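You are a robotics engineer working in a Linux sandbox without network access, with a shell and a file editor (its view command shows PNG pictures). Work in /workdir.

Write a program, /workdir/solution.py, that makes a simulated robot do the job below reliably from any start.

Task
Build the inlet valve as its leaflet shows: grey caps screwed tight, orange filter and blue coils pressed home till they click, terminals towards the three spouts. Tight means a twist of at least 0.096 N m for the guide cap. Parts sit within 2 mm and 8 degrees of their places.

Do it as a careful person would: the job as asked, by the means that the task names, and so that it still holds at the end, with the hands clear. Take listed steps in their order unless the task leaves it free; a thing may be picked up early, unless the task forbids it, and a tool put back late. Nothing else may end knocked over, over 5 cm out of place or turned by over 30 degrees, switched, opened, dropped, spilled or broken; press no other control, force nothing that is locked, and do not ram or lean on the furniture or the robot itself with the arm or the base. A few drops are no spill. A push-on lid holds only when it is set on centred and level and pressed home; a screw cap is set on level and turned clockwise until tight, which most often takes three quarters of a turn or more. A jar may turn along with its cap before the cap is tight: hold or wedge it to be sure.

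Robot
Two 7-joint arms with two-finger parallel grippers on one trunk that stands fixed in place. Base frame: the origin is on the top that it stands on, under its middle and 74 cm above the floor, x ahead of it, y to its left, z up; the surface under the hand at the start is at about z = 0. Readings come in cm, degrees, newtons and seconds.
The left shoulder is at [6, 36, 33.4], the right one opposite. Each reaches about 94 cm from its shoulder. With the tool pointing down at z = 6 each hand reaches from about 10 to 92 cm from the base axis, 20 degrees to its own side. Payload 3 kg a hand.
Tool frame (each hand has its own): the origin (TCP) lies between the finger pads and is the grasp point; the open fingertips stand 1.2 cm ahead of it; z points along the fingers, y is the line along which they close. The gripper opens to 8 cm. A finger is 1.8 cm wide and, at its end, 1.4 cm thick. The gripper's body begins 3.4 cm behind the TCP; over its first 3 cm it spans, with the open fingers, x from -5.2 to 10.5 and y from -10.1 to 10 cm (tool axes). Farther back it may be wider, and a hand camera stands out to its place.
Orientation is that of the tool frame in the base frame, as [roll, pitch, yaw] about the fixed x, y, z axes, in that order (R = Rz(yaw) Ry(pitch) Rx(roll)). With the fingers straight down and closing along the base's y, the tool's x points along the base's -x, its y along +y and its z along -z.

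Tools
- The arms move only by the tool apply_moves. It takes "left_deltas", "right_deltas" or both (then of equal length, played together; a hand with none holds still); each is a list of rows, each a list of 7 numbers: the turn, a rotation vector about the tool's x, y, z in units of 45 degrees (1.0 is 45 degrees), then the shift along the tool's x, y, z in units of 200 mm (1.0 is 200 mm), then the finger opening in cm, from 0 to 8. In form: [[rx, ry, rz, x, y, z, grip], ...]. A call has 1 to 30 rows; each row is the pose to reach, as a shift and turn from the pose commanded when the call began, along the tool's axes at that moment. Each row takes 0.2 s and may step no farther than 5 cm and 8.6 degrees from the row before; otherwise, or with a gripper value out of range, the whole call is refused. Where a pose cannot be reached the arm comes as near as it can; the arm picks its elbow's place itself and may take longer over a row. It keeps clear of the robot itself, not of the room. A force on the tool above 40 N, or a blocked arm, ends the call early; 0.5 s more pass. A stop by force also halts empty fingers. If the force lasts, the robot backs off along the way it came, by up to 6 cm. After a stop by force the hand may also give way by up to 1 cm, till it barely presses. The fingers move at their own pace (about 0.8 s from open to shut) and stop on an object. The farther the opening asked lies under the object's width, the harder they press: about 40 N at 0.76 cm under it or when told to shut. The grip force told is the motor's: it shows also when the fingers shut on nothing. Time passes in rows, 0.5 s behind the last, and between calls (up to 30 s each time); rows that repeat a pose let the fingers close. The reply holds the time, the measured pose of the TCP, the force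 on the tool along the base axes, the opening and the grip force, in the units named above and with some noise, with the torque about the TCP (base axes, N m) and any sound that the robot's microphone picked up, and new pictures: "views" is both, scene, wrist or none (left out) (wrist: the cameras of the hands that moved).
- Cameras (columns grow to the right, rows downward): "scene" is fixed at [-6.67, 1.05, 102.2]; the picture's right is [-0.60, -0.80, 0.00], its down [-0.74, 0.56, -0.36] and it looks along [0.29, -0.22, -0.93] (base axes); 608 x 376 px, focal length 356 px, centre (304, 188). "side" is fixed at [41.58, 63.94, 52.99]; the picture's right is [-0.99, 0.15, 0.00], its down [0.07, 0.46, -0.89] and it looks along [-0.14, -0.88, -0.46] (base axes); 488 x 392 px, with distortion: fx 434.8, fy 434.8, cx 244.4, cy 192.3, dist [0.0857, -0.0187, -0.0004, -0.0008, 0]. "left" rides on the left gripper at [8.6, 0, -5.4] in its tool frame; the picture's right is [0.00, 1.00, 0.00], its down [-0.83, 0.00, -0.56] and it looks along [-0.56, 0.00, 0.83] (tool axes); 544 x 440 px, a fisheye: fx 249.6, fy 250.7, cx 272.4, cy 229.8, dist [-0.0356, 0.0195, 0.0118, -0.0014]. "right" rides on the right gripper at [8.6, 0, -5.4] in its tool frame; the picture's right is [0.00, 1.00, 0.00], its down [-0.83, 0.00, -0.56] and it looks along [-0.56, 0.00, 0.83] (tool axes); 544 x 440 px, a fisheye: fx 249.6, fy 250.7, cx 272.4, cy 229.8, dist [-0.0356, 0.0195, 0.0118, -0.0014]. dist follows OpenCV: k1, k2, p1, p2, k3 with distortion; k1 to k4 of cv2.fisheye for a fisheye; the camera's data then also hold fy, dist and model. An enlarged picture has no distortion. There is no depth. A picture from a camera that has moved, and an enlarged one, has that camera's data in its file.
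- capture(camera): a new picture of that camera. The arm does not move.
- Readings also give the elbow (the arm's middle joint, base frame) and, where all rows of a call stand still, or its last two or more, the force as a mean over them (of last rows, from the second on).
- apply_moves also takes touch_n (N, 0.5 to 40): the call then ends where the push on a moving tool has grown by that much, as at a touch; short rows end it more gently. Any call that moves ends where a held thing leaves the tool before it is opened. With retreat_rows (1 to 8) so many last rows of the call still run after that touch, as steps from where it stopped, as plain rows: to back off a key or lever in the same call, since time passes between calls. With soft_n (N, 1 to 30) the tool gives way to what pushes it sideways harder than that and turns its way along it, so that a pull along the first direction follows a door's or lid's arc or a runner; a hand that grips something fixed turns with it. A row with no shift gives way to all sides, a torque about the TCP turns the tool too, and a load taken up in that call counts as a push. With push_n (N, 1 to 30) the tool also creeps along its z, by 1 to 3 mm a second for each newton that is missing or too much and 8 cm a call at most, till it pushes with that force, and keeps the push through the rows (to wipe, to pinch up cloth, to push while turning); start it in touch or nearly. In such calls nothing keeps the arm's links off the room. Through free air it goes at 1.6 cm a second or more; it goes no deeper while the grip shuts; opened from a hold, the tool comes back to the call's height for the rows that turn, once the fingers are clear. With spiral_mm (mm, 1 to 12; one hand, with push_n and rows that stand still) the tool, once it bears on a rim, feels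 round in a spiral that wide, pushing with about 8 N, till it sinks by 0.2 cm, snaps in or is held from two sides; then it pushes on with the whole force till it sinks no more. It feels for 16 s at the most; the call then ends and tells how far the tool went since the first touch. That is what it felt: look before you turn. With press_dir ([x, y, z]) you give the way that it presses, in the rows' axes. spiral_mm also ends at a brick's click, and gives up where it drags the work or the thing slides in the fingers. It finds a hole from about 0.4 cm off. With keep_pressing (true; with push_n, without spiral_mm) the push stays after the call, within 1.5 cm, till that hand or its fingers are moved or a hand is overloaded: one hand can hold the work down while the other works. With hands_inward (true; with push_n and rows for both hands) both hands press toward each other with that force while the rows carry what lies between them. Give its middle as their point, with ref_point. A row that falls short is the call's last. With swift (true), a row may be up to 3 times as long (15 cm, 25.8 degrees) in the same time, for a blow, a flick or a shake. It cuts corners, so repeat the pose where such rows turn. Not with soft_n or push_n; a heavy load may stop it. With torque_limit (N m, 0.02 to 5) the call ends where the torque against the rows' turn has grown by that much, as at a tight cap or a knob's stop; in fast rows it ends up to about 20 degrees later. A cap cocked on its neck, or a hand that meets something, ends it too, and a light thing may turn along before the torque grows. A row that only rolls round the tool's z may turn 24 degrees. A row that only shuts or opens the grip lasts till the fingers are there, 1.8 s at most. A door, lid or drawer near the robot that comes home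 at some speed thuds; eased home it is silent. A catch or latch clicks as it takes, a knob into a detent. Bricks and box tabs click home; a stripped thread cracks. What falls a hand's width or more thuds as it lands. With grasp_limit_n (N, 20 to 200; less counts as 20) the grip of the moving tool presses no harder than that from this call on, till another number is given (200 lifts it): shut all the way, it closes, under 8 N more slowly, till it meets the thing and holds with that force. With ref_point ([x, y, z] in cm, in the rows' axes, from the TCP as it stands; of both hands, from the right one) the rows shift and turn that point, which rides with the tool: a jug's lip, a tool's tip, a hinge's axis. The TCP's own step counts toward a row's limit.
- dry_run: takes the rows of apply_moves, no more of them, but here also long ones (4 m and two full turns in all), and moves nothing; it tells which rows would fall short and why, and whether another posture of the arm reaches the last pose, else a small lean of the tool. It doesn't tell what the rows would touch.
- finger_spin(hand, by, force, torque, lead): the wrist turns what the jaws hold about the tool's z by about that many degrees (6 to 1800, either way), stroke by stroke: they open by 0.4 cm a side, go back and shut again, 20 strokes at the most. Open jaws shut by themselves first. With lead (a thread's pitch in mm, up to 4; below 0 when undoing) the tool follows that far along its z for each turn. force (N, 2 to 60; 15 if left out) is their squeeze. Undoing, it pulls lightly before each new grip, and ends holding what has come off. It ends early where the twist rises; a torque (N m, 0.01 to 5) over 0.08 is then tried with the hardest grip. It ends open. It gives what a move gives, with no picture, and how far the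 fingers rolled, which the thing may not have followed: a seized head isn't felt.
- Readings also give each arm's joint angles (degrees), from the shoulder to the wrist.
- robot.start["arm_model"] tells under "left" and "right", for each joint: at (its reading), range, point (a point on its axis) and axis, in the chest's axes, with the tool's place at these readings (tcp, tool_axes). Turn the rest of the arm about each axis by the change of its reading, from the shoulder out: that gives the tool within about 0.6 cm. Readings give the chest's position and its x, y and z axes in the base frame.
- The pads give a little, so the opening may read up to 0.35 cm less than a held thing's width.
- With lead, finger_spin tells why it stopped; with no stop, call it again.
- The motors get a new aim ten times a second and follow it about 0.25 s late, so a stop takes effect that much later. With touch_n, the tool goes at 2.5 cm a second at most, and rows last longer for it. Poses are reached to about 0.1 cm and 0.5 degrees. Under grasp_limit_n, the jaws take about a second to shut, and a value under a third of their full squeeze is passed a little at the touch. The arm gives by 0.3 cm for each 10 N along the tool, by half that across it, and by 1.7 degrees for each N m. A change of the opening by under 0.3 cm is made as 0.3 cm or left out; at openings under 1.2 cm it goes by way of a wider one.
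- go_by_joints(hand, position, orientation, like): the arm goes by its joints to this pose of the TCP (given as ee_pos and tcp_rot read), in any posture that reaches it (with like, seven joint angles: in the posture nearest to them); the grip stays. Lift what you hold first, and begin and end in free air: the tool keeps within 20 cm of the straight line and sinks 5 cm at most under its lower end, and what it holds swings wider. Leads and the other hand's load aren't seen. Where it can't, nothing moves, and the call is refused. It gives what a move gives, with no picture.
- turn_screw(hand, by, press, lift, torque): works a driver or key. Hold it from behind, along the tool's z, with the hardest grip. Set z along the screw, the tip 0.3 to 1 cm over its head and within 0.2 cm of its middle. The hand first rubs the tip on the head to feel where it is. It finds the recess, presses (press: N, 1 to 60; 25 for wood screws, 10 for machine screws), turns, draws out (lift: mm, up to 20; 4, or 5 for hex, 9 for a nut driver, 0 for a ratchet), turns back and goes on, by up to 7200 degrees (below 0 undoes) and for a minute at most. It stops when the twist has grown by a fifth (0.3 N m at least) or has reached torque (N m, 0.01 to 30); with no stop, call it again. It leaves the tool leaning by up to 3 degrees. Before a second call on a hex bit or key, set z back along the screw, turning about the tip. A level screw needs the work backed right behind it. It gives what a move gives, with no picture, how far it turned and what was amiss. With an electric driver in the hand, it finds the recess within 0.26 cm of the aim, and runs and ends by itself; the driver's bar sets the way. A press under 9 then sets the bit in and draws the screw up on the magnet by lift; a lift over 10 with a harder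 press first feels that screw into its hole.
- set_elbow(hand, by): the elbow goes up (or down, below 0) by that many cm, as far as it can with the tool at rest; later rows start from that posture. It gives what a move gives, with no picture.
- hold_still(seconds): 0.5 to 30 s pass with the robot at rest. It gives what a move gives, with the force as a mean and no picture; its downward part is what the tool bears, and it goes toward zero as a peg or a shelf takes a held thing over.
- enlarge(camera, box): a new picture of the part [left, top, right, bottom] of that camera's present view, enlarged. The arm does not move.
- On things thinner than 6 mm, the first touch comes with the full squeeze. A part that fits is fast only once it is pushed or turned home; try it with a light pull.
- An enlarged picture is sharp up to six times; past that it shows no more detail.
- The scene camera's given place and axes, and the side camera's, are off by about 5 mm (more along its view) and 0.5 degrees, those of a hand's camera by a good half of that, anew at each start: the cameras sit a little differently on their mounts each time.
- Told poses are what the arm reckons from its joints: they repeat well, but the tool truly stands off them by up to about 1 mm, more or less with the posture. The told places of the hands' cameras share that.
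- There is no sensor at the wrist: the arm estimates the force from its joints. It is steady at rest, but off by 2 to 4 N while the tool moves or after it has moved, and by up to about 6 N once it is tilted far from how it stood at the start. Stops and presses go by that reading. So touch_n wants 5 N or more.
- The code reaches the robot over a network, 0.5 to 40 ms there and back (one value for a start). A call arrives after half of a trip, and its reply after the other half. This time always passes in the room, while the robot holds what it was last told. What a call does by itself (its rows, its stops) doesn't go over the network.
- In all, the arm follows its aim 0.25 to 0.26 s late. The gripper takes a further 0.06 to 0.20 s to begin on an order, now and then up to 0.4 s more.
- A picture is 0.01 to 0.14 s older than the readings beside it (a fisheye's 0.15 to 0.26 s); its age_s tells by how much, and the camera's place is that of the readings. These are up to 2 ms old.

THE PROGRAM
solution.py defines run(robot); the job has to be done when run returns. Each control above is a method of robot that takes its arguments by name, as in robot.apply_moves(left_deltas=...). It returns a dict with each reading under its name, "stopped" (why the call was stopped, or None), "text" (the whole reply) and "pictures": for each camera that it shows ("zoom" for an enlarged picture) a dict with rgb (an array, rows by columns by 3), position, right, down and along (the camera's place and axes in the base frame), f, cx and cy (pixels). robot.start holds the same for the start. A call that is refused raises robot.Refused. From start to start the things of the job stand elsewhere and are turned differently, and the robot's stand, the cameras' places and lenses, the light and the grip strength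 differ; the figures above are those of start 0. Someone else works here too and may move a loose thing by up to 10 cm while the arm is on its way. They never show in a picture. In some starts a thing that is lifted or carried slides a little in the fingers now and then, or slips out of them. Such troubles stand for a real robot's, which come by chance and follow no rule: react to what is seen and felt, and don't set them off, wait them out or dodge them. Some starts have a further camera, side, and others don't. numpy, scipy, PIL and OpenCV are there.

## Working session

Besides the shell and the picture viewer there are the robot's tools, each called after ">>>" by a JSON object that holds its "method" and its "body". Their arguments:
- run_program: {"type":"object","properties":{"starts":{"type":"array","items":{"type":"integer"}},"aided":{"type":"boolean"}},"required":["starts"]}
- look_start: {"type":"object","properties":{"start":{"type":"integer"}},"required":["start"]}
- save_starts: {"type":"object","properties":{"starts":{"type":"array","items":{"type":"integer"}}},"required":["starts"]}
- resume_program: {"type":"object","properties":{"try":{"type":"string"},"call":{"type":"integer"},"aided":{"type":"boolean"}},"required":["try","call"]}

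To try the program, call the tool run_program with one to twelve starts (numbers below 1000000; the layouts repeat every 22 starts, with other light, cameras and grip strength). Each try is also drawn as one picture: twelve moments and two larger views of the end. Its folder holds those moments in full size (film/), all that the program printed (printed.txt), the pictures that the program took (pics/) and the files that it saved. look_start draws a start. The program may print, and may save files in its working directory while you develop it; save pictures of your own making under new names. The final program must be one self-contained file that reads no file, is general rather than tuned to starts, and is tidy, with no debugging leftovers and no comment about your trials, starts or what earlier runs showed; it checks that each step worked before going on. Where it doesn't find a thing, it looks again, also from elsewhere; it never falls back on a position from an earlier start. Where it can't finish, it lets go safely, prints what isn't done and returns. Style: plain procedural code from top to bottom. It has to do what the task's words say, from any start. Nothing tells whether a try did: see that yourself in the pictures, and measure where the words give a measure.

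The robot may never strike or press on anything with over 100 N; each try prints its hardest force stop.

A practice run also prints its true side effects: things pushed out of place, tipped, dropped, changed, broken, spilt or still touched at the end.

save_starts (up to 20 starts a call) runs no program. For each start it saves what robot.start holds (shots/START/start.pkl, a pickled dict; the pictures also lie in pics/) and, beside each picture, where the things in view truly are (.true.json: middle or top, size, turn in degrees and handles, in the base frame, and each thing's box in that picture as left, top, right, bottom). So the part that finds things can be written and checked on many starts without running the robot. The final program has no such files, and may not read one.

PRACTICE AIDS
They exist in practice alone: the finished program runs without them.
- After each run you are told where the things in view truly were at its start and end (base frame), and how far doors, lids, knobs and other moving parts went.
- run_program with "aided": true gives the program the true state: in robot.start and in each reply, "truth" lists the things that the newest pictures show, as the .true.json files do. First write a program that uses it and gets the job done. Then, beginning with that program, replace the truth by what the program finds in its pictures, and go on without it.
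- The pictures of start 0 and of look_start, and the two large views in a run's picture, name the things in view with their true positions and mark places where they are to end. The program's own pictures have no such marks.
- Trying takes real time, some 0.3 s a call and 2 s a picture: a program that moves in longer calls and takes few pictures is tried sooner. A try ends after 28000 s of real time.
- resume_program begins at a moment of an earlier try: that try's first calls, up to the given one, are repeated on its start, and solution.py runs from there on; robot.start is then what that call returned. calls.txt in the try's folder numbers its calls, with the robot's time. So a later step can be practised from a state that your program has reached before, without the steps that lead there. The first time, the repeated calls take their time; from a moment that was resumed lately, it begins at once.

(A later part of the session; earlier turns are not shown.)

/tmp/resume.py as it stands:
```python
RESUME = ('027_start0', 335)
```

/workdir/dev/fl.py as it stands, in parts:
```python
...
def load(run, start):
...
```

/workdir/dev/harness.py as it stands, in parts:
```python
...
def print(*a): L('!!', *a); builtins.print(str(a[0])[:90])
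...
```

>>> {"method": "run_program", "body": {"starts": [0,4,8,11,12,14,15,18,19,20,21,3], "aided": true}}

```text
start 0: the program ran to its end; ended at 399 s after 256 calls; force stops 0; side effects: none; picture: runs/036_start0/film.png
truly, at the start (base frame, cm): valve diaphragm middle [20.8, 10.5, 0.7], turned 129.0 degrees; valve plunger middle [20.3, 4.0, 1.9], turned 90.0 degrees; valve diaphragm middle [14.2, -17.5, 0.7], turned -150.0 degrees; valve plunger middle [24.5, 4.0, 1.9], turned 90.0 degrees; valve diaphragm middle [21.3, -3.0, 0.7], turned -49.0 degrees; valve plunger middle [28.7, 4.0, 1.9], turned 90.0 degrees; guide cap middle [36.0, -17.1, 1.3], turned 77.0 degrees; valve coil middle [38.2, -33.8, 1.4], turned -114.0 degrees; guide cap middle [29.8, -36.8, 1.3], turned -108.0 degrees; valve coil middle [12.3, -25.2, 1.4], turned -136.0 degrees; guide cap middle [36.9, -27.1, 1.3], turned 175.0 degrees; valve coil middle [27.6, -47.3, 1.4], turned -175.0 degrees; inlet filter middle [31.6, 13.0, 1.4], turned -97.0 degrees; valve leaflet middle [56.2, -19.1, 13.3], turned -85.0 degrees; blue plug middle [27.4, 16.8, 3.1], turned 90.0 degrees; brown plug middle [23.6, 16.8, 3.1], turned 90.0 degrees
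truly, at the end (base frame, cm): valve diaphragm middle [20.8, 10.5, 0.7], turned 129.0 degrees; valve plunger middle [28.4, -9.1, 1.4], turned -55.0 degrees; valve diaphragm middle [32.7, -15.0, 1.7], turned -77.0 degrees; valve plunger middle [26.1, -18.6, 4.7], turned 0.0 degrees; valve diaphragm middle [25.6, -13.2, 4.0], turned 103.0 degrees; valve plunger middle [32.8, -23.8, 1.4], turned 17.0 degrees; guide cap middle [36.0, -17.1, 1.3], turned 77.0 degrees; valve coil middle [41.8, -13.4, 1.4], turned -78.0 degrees; guide cap middle [43.3, -30.8, 1.3], turned 31.0 degrees; valve coil middle [12.3, -25.2, 1.4], turned -136.0 degrees; guide cap middle [24.7, 9.9, 1.3], turned -148.0 degrees; valve coil middle [27.6, -47.3, 1.4], turned -175.0 degrees; inlet filter middle [31.6, 13.0, 1.4], turned -97.0 degrees; valve leaflet middle [56.2, -19.1, 13.3], turned -85.0 degrees
Not fitted: filter, diaphragm, diaphragm, diaphragm, plunger, plunger, plunger, cap, cap,

start 4: the program ran to its end; ended at 411 s after 280 calls; force stops 0; side effects: none; picture: runs/036_start4/film.png
truly, at the start (base frame, cm): valve diaphragm middle [33.5, -40.9, 0.7], turned -89.0 degrees; valve plunger middle [25.3, -1.0, 1.9], turned 90.0 degrees; valve diaphragm middle [15.8, -11.5, 0.7], turned -115.0 degrees; valve plunger middle [29.5, -1.0, 1.9], turned 90.0 degrees; valve diaphragm middle [48.9, 2.0, 0.7], turned -12.0 degrees; valve plunger middle [33.7, -1.0, 1.9], turned 90.0 degrees; guide cap middle [21.4, -28.8, 1.3], turned -32.0 degrees; valve coil middle [39.3, -50.7, 1.4], turned 80.0 degrees; guide cap middle [22.4, -51.7, 1.3], turned 78.0 degrees; valve coil middle [43.4, -25.5, 1.4], turned 21.0 degrees; guide cap middle [41.1, -13.7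, 1.3], turned 148.0 degrees; valve coil middle [22.6, -38.9, 1.4], turned -25.0 degrees; inlet filter middle [44.2, 6.1, 1.4], turned -8.0 degrees; valve leaflet middle [60.8, -23.4, 13.3], turned -95.0 degrees; blue plug middle [32.4, 11.8, 3.1], turned 90.0 degrees; brown plug middle [28.6, 11.8, 3.1], turned 90.0 degrees
truly, at the end (base frame, cm): valve diaphragm middle [33.5, -40.9, 0.7], turned -89.0 degrees; valve plunger middle [21.1, -5.8, 0.4], turned -158.0 degrees; valve diaphragm middle [31.3, -18.1, 4.3], turned -70.0 degrees; valve plunger middle [19.4, -21.7, 0.4], turned -174.0 degrees; valve diaphragm middle [49.0, 2.1, 0.7], turned -13.0 degrees; valve plunger middle [30.9, -19.1, 3.8], turned 39.0 degrees; guide cap middle [22.5, -14.6, 1.3], turned -118.0 degrees; valve coil middle [39.3, -50.7, 1.4], turned 80.0 degrees; guide cap middle [22.4, -51.7, 1.3], turned 78.0 degrees; valve coil middle [43.4, -25.5, 1.4], turned 21.0 degrees; guide cap middle [40.0, -18.6, 1.8], turned 110.0 degrees; valve coil middle [22.6, -38.9, 1.4], turned -25.0 degrees; inlet filter middle [46.3, -24.3, 1.2], turned 30.0 degrees; valve leaflet middle [60.8, -23.4, 13.3], turned -95.0 degrees; blue plug middle [32.4, 11.8, 3.1], turned 90.0 degrees; brown plug middle [28.6, 11.8, 3.1], turned 90.0 degrees
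Not fitted: filter, diaphragm, diaphragm, diaphragm, plunger, plunger, plunger, cap, cap,

start 8: the program ran to its end; ended at 439 s after 284 calls; force stops 0; side effects: none; picture: runs/036_start8/film.png
truly, at the start (base frame, cm): valve diaphragm middle [39.8, -14.4, 0.7], turned -177.0 degrees; valve plunger middle [25.3, -21.0, 1.9], turned 90.0 degrees; valve diaphragm middle [19.4, -27.3, 0.7], turned 86.0 degrees; valve plunger middle [29.5, -21.0, 1.9], turned 90.0 degrees; valve diaphragm middle [23.2, -32.0, 0.7], turned -47.0 degrees; valve plunger middle [33.7, -21.0, 1.9], turned 90.0 degrees; guide cap middle [15.8, -56.9, 1.3], turned 56.0 degrees; valve coil middle [18.2, -44.0, 1.4], turned -90.0 degrees; guide cap middle [24.5, -52.0, 1.8], turned 34.0 degrees; valve coil middle [45.6, -42.6, 1.4], turned 138.0 degrees; guide cap middle [42.4, -35.1, 1.3], turned -27.0 degrees; valve coil middle [45.0, -52.4, 1.4], turned 171.0 degrees; inlet filter middle [40.7, -18.8, 1.4], turned -107.0 degrees; valve leaflet middle [61.4, -41.6, 13.3], turned -85.0 degrees; blue plug middle [32.4, -8.2, 3.1], turned 90.0 degrees; brown plug middle [28.6, -8.2, 3.1], turned 90.0 degrees
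truly, at the end (base frame, cm): valve diaphragm middle [10.5, -77.9, 1.1], turned 65.0 degrees; valve plunger middle [25.3, -21.0, 1.9], turned 82.0 degrees; valve diaphragm middle [19.3, -27.2, 0.7], turned 90.0 degrees; valve plunger middle [29.7, -20.9, 1.9], turned 76.0 degrees; valve diaphragm middle [23.2, -32.0, 0.7], turned -47.0 degrees; valve plunger middle [33.7, -21.0, 1.9], turned 89.0 degrees; guide cap middle [19.8, -52.6, 1.3], turned 88.0 degrees; valve coil middle [18.2, -44.0, 1.4], turned -90.0 degrees; guide cap middle [42.4, -52.0, 1.3], turned -56.0 degrees; valve coil middle [45.6, -42.6, 1.4], turned 138.0 degrees; guide cap middle [42.4, -35.1, 1.3], turned -27.0 degrees; valve coil middle [45.2, -52.4, 1.4], turned 167.0 degrees; inlet filter middle [40.7, -45.1, 1.2], turned -165.0 degrees; valve leaflet middle [61.4, -41.6, 13.3], turned -85.0 degrees; blue plug middle [32.4, -8.2, 3.1], turned 90.0 degrees; brown plug middle [28.6, -8.2, 3.1], turned 90.0 degrees
the right hand does not get to where it should
Not fitted: filter, diaphragm, diaphragm, diaphragm, plunger, plunger, plunger, cap, cap,

start 11: the program ran to its end; ended at 397 s after 241 calls; force stops 0; side effects: none; picture: runs/036_start11/film.png
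truly, at the start (base frame, cm): valve diaphragm middle [39.6, -4.9, 0.7], turned 25.0 degrees; valve plunger middle [25.3, -1.0, 1.9], turned 90.0 degrees; valve diaphragm middle [23.5, -39.1, 0.7], turned 75.0 degrees; valve plunger middle [29.5, -1.0, 1.9], turned 90.0 degrees; valve diaphragm middle [18.8, -7.2, 0.7], turned -125.0 degrees; valve plunger middle [33.7, -1.0, 1.9], turned 90.0 degrees; guide cap middle [28.4, -49.0, 1.3], turned 163.0 degrees; valve coil middle [17.8, -33.9, 1.4], turned 120.0 degrees; guide cap middle [43.9, -19.8, 1.3], turned -99.0 degrees; valve coil middle [18.5, -25.7, 1.4], turned -133.0 degrees; guide cap middle [53.0, -45.5, 1.3], turned 153.0 degrees; valve coil middle [42.4, -40.8, 1.4], turned 119.0 degrees; inlet filter middle [46.9, -27.0, 1.4], turned -120.0 degrees; valve leaflet middle [60.4, -17.7, 13.3], turned -91.0 degrees; blue plug middle [32.4, 11.8, 3.1], turned 90.0 degrees; brown plug middle [28.6, 11.8, 3.1], turned 90.0 degrees
truly, at the end (base frame, cm): valve diaphragm middle [39.4, -5.7, 0.7], turned 27.0 degrees; valve plunger middle [40.1, -26.7, 0.8], turned -145.0 degrees; valve diaphragm middle [23.5, -39.1, 0.7], turned 75.0 degrees; valve plunger middle [29.5, -1.1, 1.9], turned 102.0 degrees; valve diaphragm middle [49.1, -22.8, 0.9], turned 157.0 degrees; valve plunger middle [35.9, -25.3, 1.3], turned 94.0 degrees; guide cap middle [28.4, -49.0, 1.3], turned 163.0 degrees; valve coil middle [17.8, -33.9, 1.4], turned 120.0 degrees; guide cap middle [41.1, -36.1, 2.4], turned 21.0 degrees; valve coil middle [18.5, -25.7, 1.4], turned -133.0 degrees; guide cap middle [52.8, -46.0, 1.3], turned -161.0 degrees; valve coil middle [42.5, -40.9, 1.4], turned 122.0 degrees; inlet filter middle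 [46.8, -26.9, 1.4], turned -122.0 degrees; valve leaflet middle [60.4, -17.7, 13.3], turned -91.0 degrees
the left hand was stopped in row 2 (left hand): the held thing left the tool; the commande
the right hand was stopped in row 3 (right hand): the force on the tool changed by as much
Not fitted: filter, diaphragm, diaphragm, diaphragm, plunger, plunger, plunger, cap, cap,

start 12: the program ran to its end; ended at 454 s after 295 calls; force stops 0; side effects: none; picture: runs/036_start12/film.png
truly, at the start (base frame, cm): valve diaphragm middle [15.9, 5.6, 0.7], turned -128.0 degrees; valve plunger middle [25.3, -1.0, 1.9], turned 90.0 degrees; valve diaphragm middle [15.9, -24.4, 0.7], turned -75.0 degrees; valve plunger middle [29.5, -1.0, 1.9], turned 90.0 degrees; valve diaphragm middle [29.3, -10.4, 0.7], turned -93.0 degrees; valve plunger middle [33.7, -1.0, 1.9], turned 90.0 degrees; guide cap middle [41.2, -19.3, 1.3], turned -132.0 degrees; valve coil middle [23.7, -46.6, 1.4], turned 140.0 degrees; guide cap middle [20.1, -13.2, 1.3], turned -149.0 degrees; valve coil middle [42.0, -43.3, 1.4], turned -82.0 degrees; guide cap middle [42.9, -27.0, 1.3], turned 109.0 degrees; valve coil middle [45.4, -52.2, 1.4], turned 66.0 degrees; inlet filter middle [22.0, -19.6, 1.4], turned -18.0 degrees; valve leaflet middle [60.2, -24.6, 13.3], turned -96.0 degrees; blue plug middle [32.4, 11.8, 3.1], turned 90.0 degrees; brown plug middle [28.6, 11.8, 3.1], turned 90.0 degrees
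truly, at the end (base frame, cm): valve diaphragm middle [24.0, -21.6, 0.7], turned 100.0 degrees; valve plunger middle [25.3, -1.0, 1.9], turned 85.0 degrees; valve diaphragm middle [15.9, -24.4, 0.7], turned -75.0 degrees; valve plunger middle [35.3, -29.2, 1.4], turned 145.0 degrees; valve diaphragm middle [24.6, -37.7, 0.7], turned 153.0 degrees; valve plunger middle [41.9, -27.9, 0.4], turned 2.0 degrees; guide cap middle [47.7, -13.0, 2.4], turned -73.0 degrees; valve coil middle [23.7, -46.6, 1.4], turned 140.0 degrees; guide cap middle [18.4, -14.2, 1.3], turned -153.0 degrees; valve coil middle [42.0, -43.3, 1.4], turned -82.0 degrees; guide cap middle [43.1, -26.9, 1.3], turned 87.0 degrees; valve coil middle [45.4, -52.2, 1.4], turned 66.0 degrees; inlet filter middle [36.4, -23.4, 5.2], turned -93.0 degrees; valve leaflet middle [60.2, -24.6, 13.3], turned -96.0 degrees; blue plug middle [32.4, 11.8, 3.1], turned 90.0 degrees; brown plug middle [28.6, 11.8, 3.1], turned 90.0 degrees
Not fitted: filter, diaphragm, diaphragm, diaphragm, plunger, plunger, plunger, cap, cap,

start 14: the program ran to its end; ended at 449 s after 297 calls; force stops 0; side effects: none; picture: runs/036_start14/film.png
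truly, at the start (base frame, cm): valve diaphragm middle [43.3, -26.1, 0.7], turned -122.0 degrees; valve plunger middle [25.3, -1.0, 1.9], turned 90.0 degrees; valve diaphragm middle [22.3, -17.2, 0.7], turned -125.0 degrees; valve plunger middle [29.5, -1.0, 1.9], turned 90.0 degrees; valve diaphragm middle [24.0, -30.8, 0.7], turned 24.0 degrees; valve plunger middle [33.7, -1.0, 1.9], turned 90.0 degrees; guide cap middle [41.4, -50.4, 1.3], turned -57.0 degrees; valve coil middle [19.3, -55.0, 1.4], turned -115.0 degrees; guide cap middle [46.1, -41.4, 1.3], turned -73.0 degrees; valve coil middle [16.6, -25.8, 1.4], turned 56.0 degrees; guide cap middle [34.8, -40.1, 1.3], turned 130.0 degrees; valve coil middle [27.9, -48.9, 1.4], turned -14.0 degrees; inlet filter middle [16.2, -4.2, 1.4], turned -79.0 degrees; valve leaflet middle [61.5, -26.4, 13.3], turned -89.0 degrees; blue plug middle [32.4, 11.8, 3.1], turned 90.0 degrees; brown plug middle [28.6, 11.8, 3.1], turned 90.0 degrees
truly, at the end (base frame, cm): valve diaphragm middle [43.3, -26.1, 0.7], turned -115.0 degrees; valve plunger middle [29.9, -5.9, 0.4], turned 59.0 degrees; valve diaphragm middle [40.1, -13.4, 0.9], turned 168.0 degrees; valve plunger middle [30.7, -0.9, 1.5], turned 90.0 degrees; valve diaphragm middle [30.4, -18.9, 4.0], turned 90.0 degrees; valve plunger middle [33.9, -1.2, 1.9], turned 103.0 degrees; guide cap middle [49.3, -6.8, 1.3], turned 138.0 degrees; valve coil middle [19.3, -55.0, 1.4], turned -115.0 degrees; guide cap middle [46.1, -41.4, 1.3], turned -73.0 degrees; valve coil middle [16.6, -25.8, 1.4], turned 56.0 degrees; guide cap middle [35.5, -16.5, 3.4], turned 158.0 degrees; valve coil middle [27.9, -48.9, 1.4], turned -14.0 degrees; inlet filter middle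 [22.7, -10.0, 1.4], turned -86.0 degrees; blue plug middle [32.4, 11.8, 3.1], turned 90.0 degrees; brown plug middle [28.6, 11.8, 3.1], turned 90.0 degrees; valve leaflet middle [61.5, -26.4, 13.3], turned -89.0 degrees
the fingers did not close on the filter
Not fitted: filter, diaphragm, diaphragm, diaphragm, plunger, plunger, plunger, cap, cap,

start 15: the program ran to its end; ended at 400 s after 250 calls; force stops 0; side effects: none; picture: runs/036_start15/film.png
truly, at the start (base frame, cm): valve diaphragm middle [43.8, -24.2, 0.7], turned 123.0 degrees; valve plunger middle [25.3, -21.0, 1.9], turned 90.0 degrees; valve diaphragm middle [20.2, -14.0, 0.7], turned -165.0 degrees; valve plunger middle [29.5, -21.0, 1.9], turned 90.0 degrees; valve diaphragm middle [35.8, -26.1, 0.7], turned 50.0 degrees; valve plunger middle [33.7, -21.0, 1.9], turned 90.0 degrees; guide cap middle [14.1, -51.4, 1.3], turned 147.0 degrees; valve coil middle [43.3, -45.8, 1.4], turned -163.0 degrees; guide cap middle [43.4, -58.9, 1.3], turned -112.0 degrees; valve coil middle [23.4, -70.1, 1.4], turned 44.0 degrees; guide cap middle [19.9, -37.0, 1.3], turned 122.0 degrees; valve coil middle [43.5, -33.2, 1.4], turned -16.0 degrees; inlet filter middle [20.8, -26.2, 1.4], turned 94.0 degrees; valve leaflet middle [60.7, -52.6, 13.3], turned -98.0 degrees; blue plug middle [32.4, -8.2, 3.1], turned 90.0 degrees; brown plug middle [28.6, -8.2, 3.1], turned 90.0 degrees
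truly, at the end (base frame, cm): valve diaphragm middle [53.0, -22.8, 0.7], turned 124.0 degrees; valve plunger middle [33.9, -41.1, 1.4], turned -123.0 degrees; valve diaphragm middle [20.2, -14.0, 0.7], turned -165.0 degrees; valve plunger middle [29.5, -21.0, 1.9], turned 88.0 degrees; valve diaphragm middle [31.0, -38.3, 3.8], turned -43.0 degrees; valve plunger middle [27.0, -23.8, 0.4], turned -93.0 degrees; guide cap middle [38.3, -51.7, 3.4], turned 59.0 degrees; valve coil middle [43.3, -45.8, 1.4], turned -163.0 degrees; guide cap middle [22.0, -35.4, 1.3], turned -117.0 degrees; valve coil middle [23.4, -70.1, 1.4], turned 44.0 degrees; guide cap middle [17.3, -37.1, 1.3], turned 157.0 degrees; valve coil middle [43.5, -33.2, 1.4], turned -16.0 degrees; inlet filter middle [20.8, -26.2, 1.4], turned 94.0 degrees; valve leaflet middle [60.7, -52.6, 13.3], turned -98.0 degrees; blue plug middle [32.4, -8.2, 3.1], turned 90.0 degrees; brown plug middle [28.6, -8.2, 3.1], turned 90.0 degrees
the fingers did not close on the diaphragm
a diaphragm is no longer where it was
Not fitted: filter, diaphragm, diaphragm, diaphragm, plunger, plunger, plunger, cap, cap,

start 18: the program ran to its end; ended at 416 s after 281 calls; force stops 0; side effects: none; picture: runs/036_start18/film.png
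truly, at the start (base frame, cm): valve diaphragm middle [18.5, -19.6, 0.7], turned 133.0 degrees; valve plunger middle [25.3, -1.0, 1.9], turned 90.0 degrees; valve diaphragm middle [42.6, 2.6, 0.7], turned 123.0 degrees; valve plunger middle [29.5, -1.0, 1.9], turned 90.0 degrees; valve diaphragm middle [26.4, -9.7, 0.7], turned -122.0 degrees; valve plunger middle [33.7, -1.0, 1.9], turned 90.0 degrees; guide cap middle [25.0, -45.1, 1.3], turned -76.0 degrees; valve coil middle [20.5, -27.3, 1.4], turned -42.0 degrees; guide cap middle [39.7, -51.7, 1.3], turned -10.0 degrees; valve coil middle [35.9, -43.7, 1.4], turned 2.0 degrees; guide cap middle [44.4, -44.2, 1.3], turned -57.0 degrees; valve coil middle [23.9, -53.0, 1.4], turned 178.0 degrees; inlet filter middle [51.6, 0.7, 1.4], turned 173.0 degrees; valve leaflet middle [61.3, -24.2, 13.3], turned -86.0 degrees; blue plug middle [32.4, 11.8, 3.1], turned 90.0 degrees; brown plug middle [28.6, 11.8, 3.1], turned 90.0 degrees
truly, at the end (base frame, cm): valve diaphragm middle [30.8, -18.3, 8.3], turned -177.0 degrees; valve plunger middle [25.2, -1.6, 1.6], turned 180.0 degrees; valve diaphragm middle [31.0, -18.2, 3.8], turned 93.0 degrees; valve plunger middle [34.4, -9.5, 0.4], turned -179.0 degrees; valve diaphragm middle [35.8, -23.0, 5.1], turned -105.0 degrees; valve plunger middle [33.7, -1.0, 1.9], turned 89.0 degrees; guide cap middle [25.0, -45.1, 1.3], turned -76.0 degrees; valve coil middle [30.3, -18.2, 6.3], turned -96.0 degrees; guide cap middle [39.7, -51.7, 1.3], turned -10.0 degrees; valve coil middle [35.9, -43.7, 1.4], turned 2.0 degrees; guide cap middle [49.3, -6.4, 1.3], turned 14.0 degrees; valve coil middle [23.9, -53.0, 1.4], turned 178.0 degrees; inlet filter middle [51.6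, 0.7, 1.4], turned 173.0 degrees; valve leaflet middle [61.3, -24.2, 13.3], turned -86.0 degrees; blue plug middle [32.4, 11.8, 3.1], turned 90.0 degrees; brown plug middle [28.6, 11.8, 3.1], turned 90.0 degrees
the left hand was stopped in row 6 (left hand): the force on the tool changed by as much a
Not fitted: filter, diaphragm, diaphragm, diaphragm, plunger, plunger, plunger, cap, cap,

start 19: the program ran to its end; ended at 403 s after 263 calls; force stops 0; side effects: none; picture: runs/036_start19/film.png
truly, at the start (base frame, cm): valve diaphragm middle [43.1, -6.4, 0.7], turned -88.0 degrees; valve plunger middle [25.3, -1.0, 1.9], turned 90.0 degrees; valve diaphragm middle [16.0, -4.2, 0.7], turned 109.0 degrees; valve plunger middle [29.5, -1.0, 1.9], turned 90.0 degrees; valve diaphragm middle [42.4, 6.3, 0.7], turned -63.0 degrees; valve plunger middle [33.7, -1.0, 1.9], turned 90.0 degrees; guide cap middle [34.6, -56.8, 1.3], turned -133.0 degrees; valve coil middle [27.7, -44.4, 1.4], turned 26.0 degrees; guide cap middle [18.8, -28.9, 1.3], turned 139.0 degrees; valve coil middle [46.3, -25.1, 1.4], turned 121.0 degrees; guide cap middle [36.3, -4.6, 1.3], turned 72.0 degrees; valve coil middle [22.5, -52.4, 1.4], turned -57.0 degrees; inlet filter middle [17.5, -14.0, 1.4], turned -130.0 degrees; valve leaflet middle [61.3, -22.9, 13.3], turned -88.0 degrees; blue plug middle [32.4, 11.8, 3.1], turned 90.0 degrees; brown plug middle [28.6, 11.8, 3.1], turned 90.0 degrees
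truly, at the end (base frame, cm): valve diaphragm middle [31.0, -23.4, 3.8], turned -86.0 degrees; valve plunger middle [36.3, -14.3, 1.4], turned -162.0 degrees; valve diaphragm middle [31.2, -18.3, 4.1], turned 85.0 degrees; valve plunger middle [34.5, -36.3, 0.4], turned -85.0 degrees; valve diaphragm middle [42.4, 6.3, 0.7], turned -63.0 degrees; valve plunger middle [33.7, 6.4, 0.4], turned -92.0 degrees; guide cap middle [34.6, -56.8, 1.3], turned -133.0 degrees; valve coil middle [27.7, -44.4, 1.4], turned 26.0 degrees; guide cap middle [16.4, -31.3, 1.3], turned -142.0 degrees; valve coil middle [46.3, -25.1, 1.4], turned 121.0 degrees; guide cap middle [13.5, -28.6, 1.3], turned -175.0 degrees; valve coil middle [22.5, -52.4, 1.4], turned -57.0 degrees; inlet filter middle [21.5, -33.2, 1.2], turned 101.0 degrees; valve leaflet middle [61.3, -22.9, 13.3], turned -88.0 degrees; black plug middle [21.0, 11.8, 3.1], turned 90.0 degrees; green plug middle [24.8, 11.8, 3.1], turned 90.0 degrees
a cap is no longer where it was
Not fitted: filter, diaphragm, diaphragm, diaphragm, plunger, plunger, plunger, cap, cap,

start 20: the program ran to its end; ended at 407 s after 261 calls; force stops 0; side effects: none; picture: runs/036_start20/film.png
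truly, at the start (base frame, cm): valve diaphragm middle [15.6, 5.8, 0.7], turned 71.0 degrees; valve plunger middle [25.3, -1.0, 1.9], turned 90.0 degrees; valve diaphragm middle [33.2, -6.5, 0.7], turned -19.0 degrees; valve plunger middle [29.5, -1.0, 1.9], turned 90.0 degrees; valve diaphragm middle [21.9, -17.6, 0.7], turned -137.0 degrees; valve plunger middle [33.7, -1.0, 1.9], turned 90.0 degrees; guide cap middle [42.6, -25.3, 1.3], turned -10.0 degrees; valve coil middle [42.0, -43.6, 1.4], turned -77.0 degrees; guide cap middle [34.9, -54.6, 1.3], turned 50.0 degrees; valve coil middle [16.0, -24.7, 1.4], turned 67.0 degrees; guide cap middle [19.2, -47.7, 1.3], turned 93.0 degrees; valve coil middle [28.1, -42.6, 1.4], turned -59.0 degrees; inlet filter middle [43.9, -5.4, 1.4], turned 60.0 degrees; valve leaflet middle [59.2, -32.6, 13.3], turned -97.0 degrees; blue plug middle [32.4, 11.8, 3.1], turned 90.0 degrees; brown plug middle [28.6, 11.8, 3.1], turned 90.0 degrees
truly, at the end (base frame, cm): valve diaphragm middle [25.3, -25.6, 1.3], turned -12.0 degrees; valve plunger middle [25.8, -8.6, 0.4], turned 12.0 degrees; valve diaphragm middle [33.8, -6.3, 0.9], turned 151.0 degrees; valve plunger middle [32.0, -0.9, 1.6], turned 91.0 degrees; valve diaphragm middle [27.4, -10.7, 0.7], turned -137.0 degrees; valve plunger middle [31.0, -28.7, 4.7], turned 0.0 degrees; guide cap middle [44.5, -29.0, 1.3], turned -171.0 degrees; valve coil middle [42.0, -43.6, 1.4], turned -77.0 degrees; guide cap middle [41.8, -26.8, 1.3], turned 95.0 degrees; valve coil middle [16.0, -24.7, 1.4], turned 67.0 degrees; guide cap middle [19.2, -47.7, 1.3], turned 93.0 degrees; valve coil middle [28.1, -42.6, 1.4], turned -59.0 degrees; inlet filter middle [41.9,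 -19.7, 1.2], turned 36.0 degrees; blue plug middle [32.4, 11.8, 3.1], turned 90.0 degrees; brown plug middle [28.6, 11.8, 3.1], turned 90.0 degrees; green plug middle [24.8, 11.8, 3.1], turned 90.0 degrees
a cap is no longer where it was
the left arm was stopped (left hand): the held thing left the tool; the commanded pose is 
Not fitted: filter, diaphragm, diaphragm, diaphragm, plunger, plunger, plunger, cap, cap,

start 21: the program ran to its end; ended at 391 s after 255 calls; force stops 0; side effects: none; picture: runs/036_start21/film.png
truly, at the start (base frame, cm): valve diaphragm middle [39.6, 13.0, 0.7], turned -30.0 degrees; valve plunger middle [20.3, 4.0, 1.9], turned 90.0 degrees; valve diaphragm middle [20.9, -3.4, 0.7], turned -137.0 degrees; valve plunger middle [24.5, 4.0, 1.9], turned 90.0 degrees; valve diaphragm middle [12.5, -16.1, 0.7], turned -17.0 degrees; valve plunger middle [28.7, 4.0, 1.9], turned 90.0 degrees; guide cap middle [39.0, -9.1, 1.3], turned 79.0 degrees; valve coil middle [26.1, -33.5, 1.4], turned 5.0 degrees; guide cap middle [21.0, -41.6, 1.3], turned -112.0 degrees; valve coil middle [29.2, -40.8, 1.4], turned 144.0 degrees; guide cap middle [39.5, -18.5, 1.3], turned -103.0 degrees; valve coil middle [20.3, -34.4, 1.4], turned 103.0 degrees; inlet filter middle [39.7, -27.2, 1.4], turned -109.0 degrees; valve leaflet middle [54.6, -22.2, 13.3], turned -89.0 degrees; blue plug middle [27.4, 16.8, 3.1], turned 90.0 degrees
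truly, at the end (base frame, cm): valve diaphragm middle [39.6, 13.0, 0.7], turned -30.0 degrees; valve plunger middle [29.4, -36.2, 0.4], turned 86.0 degrees; valve diaphragm middle [25.9, -18.6, 4.1], turned -81.0 degrees; valve plunger middle [26.3, 1.7, 0.4], turned -81.0 degrees; valve diaphragm middle [38.0, -22.6, 0.7], turned 75.0 degrees; valve plunger middle [24.2, -20.7, 2.1], turned 93.0 degrees; guide cap middle [31.7, -7.0, 1.8], turned 70.0 degrees; valve coil middle [26.1, -33.5, 1.4], turned 5.0 degrees; guide cap middle [21.0, -41.6, 1.3], turned -112.0 degrees; valve coil middle [29.2, -40.8, 1.4], turned 144.0 degrees; guide cap middle [39.4, -19.3, 1.3], turned -81.0 degrees; valve coil middle [20.3, -34.4, 1.4], turned 103.0 degrees; inlet filter middle [31.6, -18.5, 4.6], turned -90.0 degrees; valve leaflet middle [54.6, -22.2, 13.3], turned -89.0 degrees; blue plug middle [27.4, 16.8, 3.1], turned 90.0 degrees; brown plug middle [23.6, 16.8, 3.1], turned 90.0 degrees
Not fitted: filter, diaphragm, diaphragm, diaphragm, plunger, plunger, plunger, cap, cap,

start 3: the program ran to its end; ended at 529 s after 335 calls; force stops 0; side effects: none; picture: runs/036_start3/film.png
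truly, at the start (base frame, cm): valve diaphragm middle [15.9, -17.7, 0.7], turned -50.0 degrees; valve plunger middle [25.3, -11.0, 1.9], turned 90.0 degrees; valve diaphragm middle [41.3, -10.4, 0.7], turned -78.0 degrees; valve plunger middle [29.5, -11.0, 1.9], turned 90.0 degrees; valve diaphragm middle [18.7, -32.9, 0.7], turned -56.0 degrees; valve plunger middle [33.7, -11.0, 1.9], turned 90.0 degrees; guide cap middle [47.4, -61.8, 1.3], turned 16.0 degrees; valve coil middle [44.5, -38.7, 1.4], turned 76.0 degrees; guide cap middle [43.4, -27.9, 1.3], turned 124.0 degrees; valve coil middle [25.6, -57.2, 1.4], turned -63.0 degrees; guide cap middle [17.5, -42.9, 1.3], turned -83.0 degrees; valve coil middle [44.0, -52.3, 1.4], turned -7.0 degrees; inlet filter middle [41.3, -16.5, 1.4], turned 71.0 degrees; valve leaflet middle [61.1, -32.5, 13.3], turned -95.0 degrees; blue plug middle [32.4, 1.8, 3.1], turned 90.0 degrees; brown plug middle [28.6, 1.8, 3.1], turned 90.0 degrees
truly, at the end (base frame, cm): valve diaphragm middle [37.9, -37.8, 1.7], turned 83.0 degrees; valve plunger middle [35.7, -38.2, 1.4], turned -169.0 degrees; valve diaphragm middle [28.3, -40.4, 2.2], turned 179.0 degrees; valve plunger middle [16.3, -64.1, 0.4], turned 55.0 degrees; valve diaphragm middle [18.7, -32.9, 0.7], turned -56.0 degrees; valve plunger middle [23.3, -33.1, 0.4], turned 134.0 degrees; guide cap middle [47.4, -61.8, 1.3], turned 16.0 degrees; valve coil middle [44.5, -38.7, 1.4], turned 76.0 degrees; guide cap middle [41.2, -31.6, 2.4], turned -48.0 degrees; valve coil middle [25.6, -57.2, 1.4], turned -63.0 degrees; guide cap middle [31.1, -29.8, 4.2], turned -164.0 degrees; valve coil middle [44.0, -52.3, 1.4], turned -7.0 degrees; inlet filter middle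 [46.1, -33.0, 1.4], turned 58.0 degrees; valve leaflet middle [61.1, -32.5, 13.3], turned -95.0 degrees
Not fitted: filter, diaphragm, diaphragm, diaphragm, plunger, plunger, plunger, cap, cap,
```

```bash
cd /workdir; cat /tmp/mock_a.txt | cut -c1-300; python - <<'EOF'
import pickle,glob,numpy as np
rows=[]
for f in sorted(glob.glob('runs/036_start*/drops.pkl')):
    for i,d in enumerate(pickle.load(open(f,'rb'))):
        v=[t for t in d['things'] if t['kind']=='valve'][0]['pose'][:3,3]*(1,1,0); t=d['truth']
        if not t: rows.append((d['kind'],d['mode'],'LOST '+f[14:-10])); continue
        c=np.array(t['centre']); 
        rows.append((d['kind'],d['mode'],f"s{f[14:-10]}.{i} rel({c[0]-v[0]:.1f},{c[1]-v[1]:.1f}) d{np.linalg.norm((c-d['at'])[:2]):.0f} foot{t['foot_top_z'][0]} t{t['tilt']}"))
import itertools
for k,g in itertools.groupby(sorted(rows),key=lambda r:r[:2]): print(k[0],k[1],'|',' | '.join(r[2] for r in g))
EOF
```

```text
 # 0 left: coiL11*(1,25,((1,0),(-1,0)))E >t5 filL5*(2,-40) >t10 diaL4*(0,-20) >t5 capL7*(0,-0) >t45 capL15*(0,10)E >t115 capL13*(0,-0,s15) >t110 capL7*(0,-0) >t46 capL15*(2,-0) >t90 capL11*(0,-0,s15) >t110 capL7*(0,-0) >t46 coiR7*(0,-50) >t10 | legs 102 77s 13 
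 # 5 left: coiR12*(1,-0,((0,0),(0,20))) >t10 coiR23*(0,-50,s-20,((1,0),(0,-20)))h9 >t8 filR4*(1,-0) >t5 filL6 diaL6*(0,20)E >t5 diaL7 capR7*(0,20) >t40 capR13*(0,-0) >t111 capR10*(0,-0) >t46 capL6h9 capR21*(2,10) >t90 capR10*(0,-0)E >t46 capL9h9 the left arm finds no way to the posture planned coiR1
 # 13 left: coiR17*(0,15,s10,((0,0),(0,20)))h9 >t2 capR27*(2,35,((1,0.65),(1,0)))h12 >t90 diaL9h9E diaL4*(0,-20) >t0 capL10*(0,10) >t46 capR8*(0,10) >t45 capL21*(1,30)E >t115 capL10*(0,-0) >t46 coiL7*(0,30) >t0 coiR9*(1,-0) >t0 | legs 117 99s 13 
cap mid | s12.7 rel(16.8,10.6) d17 foot0.0 t0 | s14.3 rel(4.6,7.0) d8 foot1.0 t0 | s15.2 rel(-8.9,8.1) d8 foot-1.4 t111 | s19.4 rel(-14.7,-7.9) d15 foot-1.9 t111 | s3.7 rel(0.1,3.6) d3 foot0.9 t119 | s8.6 rel(11.4,-8.7) d14 foot-1.6 t111
cap origin | s12.4 rel(-12.5,9.4) d2 foot-1.2 t111 | s21.7 rel(13.5,-0.8) d0 foot-1.5 t111 | s8.4 rel(-11.2,-9.3) d6 foot-1.6 t111
cap over | LOST 18 | s0.3 rel(-1.4,28.4) d28 foot-1.7 t111 | s15.5 rel(7.4,-8.2) d11 foot1.0 t0 | s4.7 rel(-8.4,8.8) d8 foot-1.9 t111
cap sight | s0.7 rel(17.2,-12.3) d13 foot-1.7 t111 | s11.4 rel(10.2,-12.7) d11 foot0.0 t0 | s14.7 rel(18.4,16.7) d18 foot-1.7 t111 | s18.3 rel(18.4,17.0) d18 foot-1.6 t111 | s20.6 rel(10.9,-3.3) d16 foot-1.6 t111 | s21.4 rel(5.8,11.5) d3 foot-1.7 t127 | s3.4 rel(10.2,1.8) d6 foot0.0 t0 | s4.4 rel(9.1,4.8) d4 foot-1.6 t127
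coil over | s18.5 rel(-0.6,5.2) d0 foot4.9 t0
coil sight | s0.5 rel(15.7,5.1) d11 foot0.0 t0
diaphragm mid | s12.1 rel(-6.3,-14.1) d11 foot0.0 t0 | s15.4 rel(0.1,5.2) d0 foot3.1 t0 | s19.1 rel(-0.1,-0.1) d0 foot3.1 t0 | s19.5 rel(0.1,5.1) d0 foot3.1 t21 | s4.5 rel(0.2,5.2) d0 foot2.7 t43
diaphragm origin | s11.1 rel(8.5,17.7) d1 foot0.0 t0 | s14.1 rel(12.4,-2.6) d0 foot0.0 t0 | s20.1 rel(2.9,17.2) d1 foot-0.7 t123 | s20.4 rel(-3.5,12.8) d0 foot0.0 t0 | s4.1 rel(18.1,25.5) d0 foot0.0 t0
diaphragm over | s0.1 rel(-0.2,5.5) d0 foot2.4 t123 | s12.5 rel(-6.9,2.0) d8 foot0.0 t0 | s18.1 rel(0.1,5.2) d0 foot3.1 t0 | s20.5 rel(-5.6,-2.1) d6 foot-0.2 t49 | s21.1 rel(0.0,-0.1) d0 foot2.9 t18 | s3.1 rel(0.0,-5.3) d0 foot6.3 t0
diaphragm sight | s0.4 rel(6.6,3.5) d0 foot1.0 t0 | s11.2 rel(18.2,0.6) d12 foot-0.7 t123 | s14.4 rel(9.2,10.1) d9 foot-0.7 t123 | s14.6 rel(-0.5,4.6) d3 foot2.4 t134 | s18.4 rel(4.9,0.4) d0 foot4.4 t0 | s21.5 rel(12.1,-4.1) d5 foot0.0 t0 | s3.5 rel(6.8,-4.4) d1 foot1.0 t0 | s8.1 rel(-20.5,-34.6) d32 foot-0.7 t104
filter mid | s12.2 rel(5.5,0.2) d0 foot3.5 t15 | s21.2 rel(5.7,0.0) d0 foot3.2 t0
filter over | s19.2 rel(-9.6,-9.8) d18 foot-0.4 t81
filter sight | s20.2 rel(12.8,7.0) d7 foot-0.4 t81 | s3.2 rel(12.5,0.0) d0 foot0.0 t0 | s4.2 rel(15.4,-0.9) d3 foot-0.7 t81 | s8.2 rel(9.7,-1.8) d3 foot-0.7 t81
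plunger mid | s0.2 rel(-0.0,-0.1) d0 foot3.1 t0 | s12.0 rel(6.4,-5.0) d8 foot0.9 t90 | s14.5 rel(-1.0,17.6) d12 foot-0.1 t90 | s20.0 rel(0.1,-5.2) d0 foot3.1 t0 | s4.3 rel(-10.5,2.0) d11 foot-0.1 t90
plunger origin | s12.6 rel(-5.6,22.6) d0 foot0.3 t0 | s14.0 rel(3.0,22.3) d0 foot0.3 t15 | s14.2 rel(-0.2,22.6) d1 foot1.1 t89 | s15.1 rel(-1.4,22.5) d0 foot0.3 t0 | s18.0 rel(2.8,22.4) d0 foot0.3 t0 | s18.6 rel(-5.7,21.8) d1 foot1.1 t90 | s19.0 rel(2.6,29.8) d7 foot-0.1 t90 | s20.3 rel(1.1,22.6) d3 foot1.2 t90 | s21.3 rel(5.1,11.9) d13 foot0.0 t90 | s8.0 rel(2.7,22.3) d0 foot0.3 t0 | s8.3 rel(-1.3,22.4) d0 foot0.3 t12 | s8.5 rel(-5.7,22.3) d0 foot0.3 t0
plunger over | s0.6 rel(2.3,9.4) d5 foot0.9 t90 | s12.3 rel(4.4,-5.6) d5 foot0.9 t90 | s15.0 rel(0.1,5.3) d0 foot3.1 t0 | s15.3 rel(3.0,2.4) d4 foot1.0 t90 | s19.3 rel(0.1,-5.1) d0 foot3.1 t0 | s21.0 rel(0.0,-0.3) d0 foot3.1 t0 | s3.0 rel(0.0,-5.2) d0 foot3.1 t0 | s3.3 rel(-7.7,0.3) d9 foot-0.1 t90 | s4.0 rel(-0.1,4.3) d1 foot3.0 t75 | s4.6 rel(-9.8,17.6) d16 foot-0.1 t90
plunger sight | s0.0 rel(6.7,-5.3) d2 foot0.9 t90 | s11.0 rel(4.3,-7.5) d2 foot1.0 t90 | s11.3 rel(9.2,-3.3) d3 foot-0.2 t114 | s18.2 rel(3.5,13.9) d3 foot0.0 t90 | s19.6 rel(5.2,9.1) d4 foot0.9 t90 | s21.6 rel(-1.7,-2.2) d8 foot0.9 t59 | s3.6 rel(4.7,-4.8) d2 foot0.9 t90
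```

```bash
cd /workdir; wc -l src/*.py; ls dev; cat mk.sh; cat rs.sh
```

```text
  333 src/a_geometry.py
  364 src/b_motion.py
   57 src/c_camera.py
  254 src/d_vision.py
  175 src/e_survey.py
  262 src/f_plan.py
  380 src/g_work.py
 1825 total
collect.py
diag.py
dry.py
ed.py
fl.py
hard.py
harness.py
layouts.pkl
legs.py
lib.py
maps.py
mk2.sh
mock.py
mock0.py
mounts.pkl
mounts2.pkl
ov.py
ref3.py
slides.py
st.py
stock0.pkl
stock1.pkl
stock10.pkl
stock11.pkl
stock12.pkl
stock13.pkl
stock14.pkl
stock15.pkl
stock2.pkl
stock3.pkl
stock4.pkl
stock5.pkl
stock6.pkl
stock7.pkl
stock8.pkl
stock9.pkl
why.py
x1.py
x2.py
x3.py
#!/bin/sh
cd /workdir; cat src/*.py "$@" > solution.py; python -m pyflakes solution.py 2>/dev/null | grep -v "redefinition" | head; python -c "import ast;ast.parse(open('/workdir/solution.py').read())"
#!/bin/sh
# rs.sh folder call : solution.py that resumes with the saved state
echo "RESUME = ('$1', $2)" > /tmp/resume.py; /workdir/mk.sh /workdir/dev/harness.py /tmp/resume.py
```

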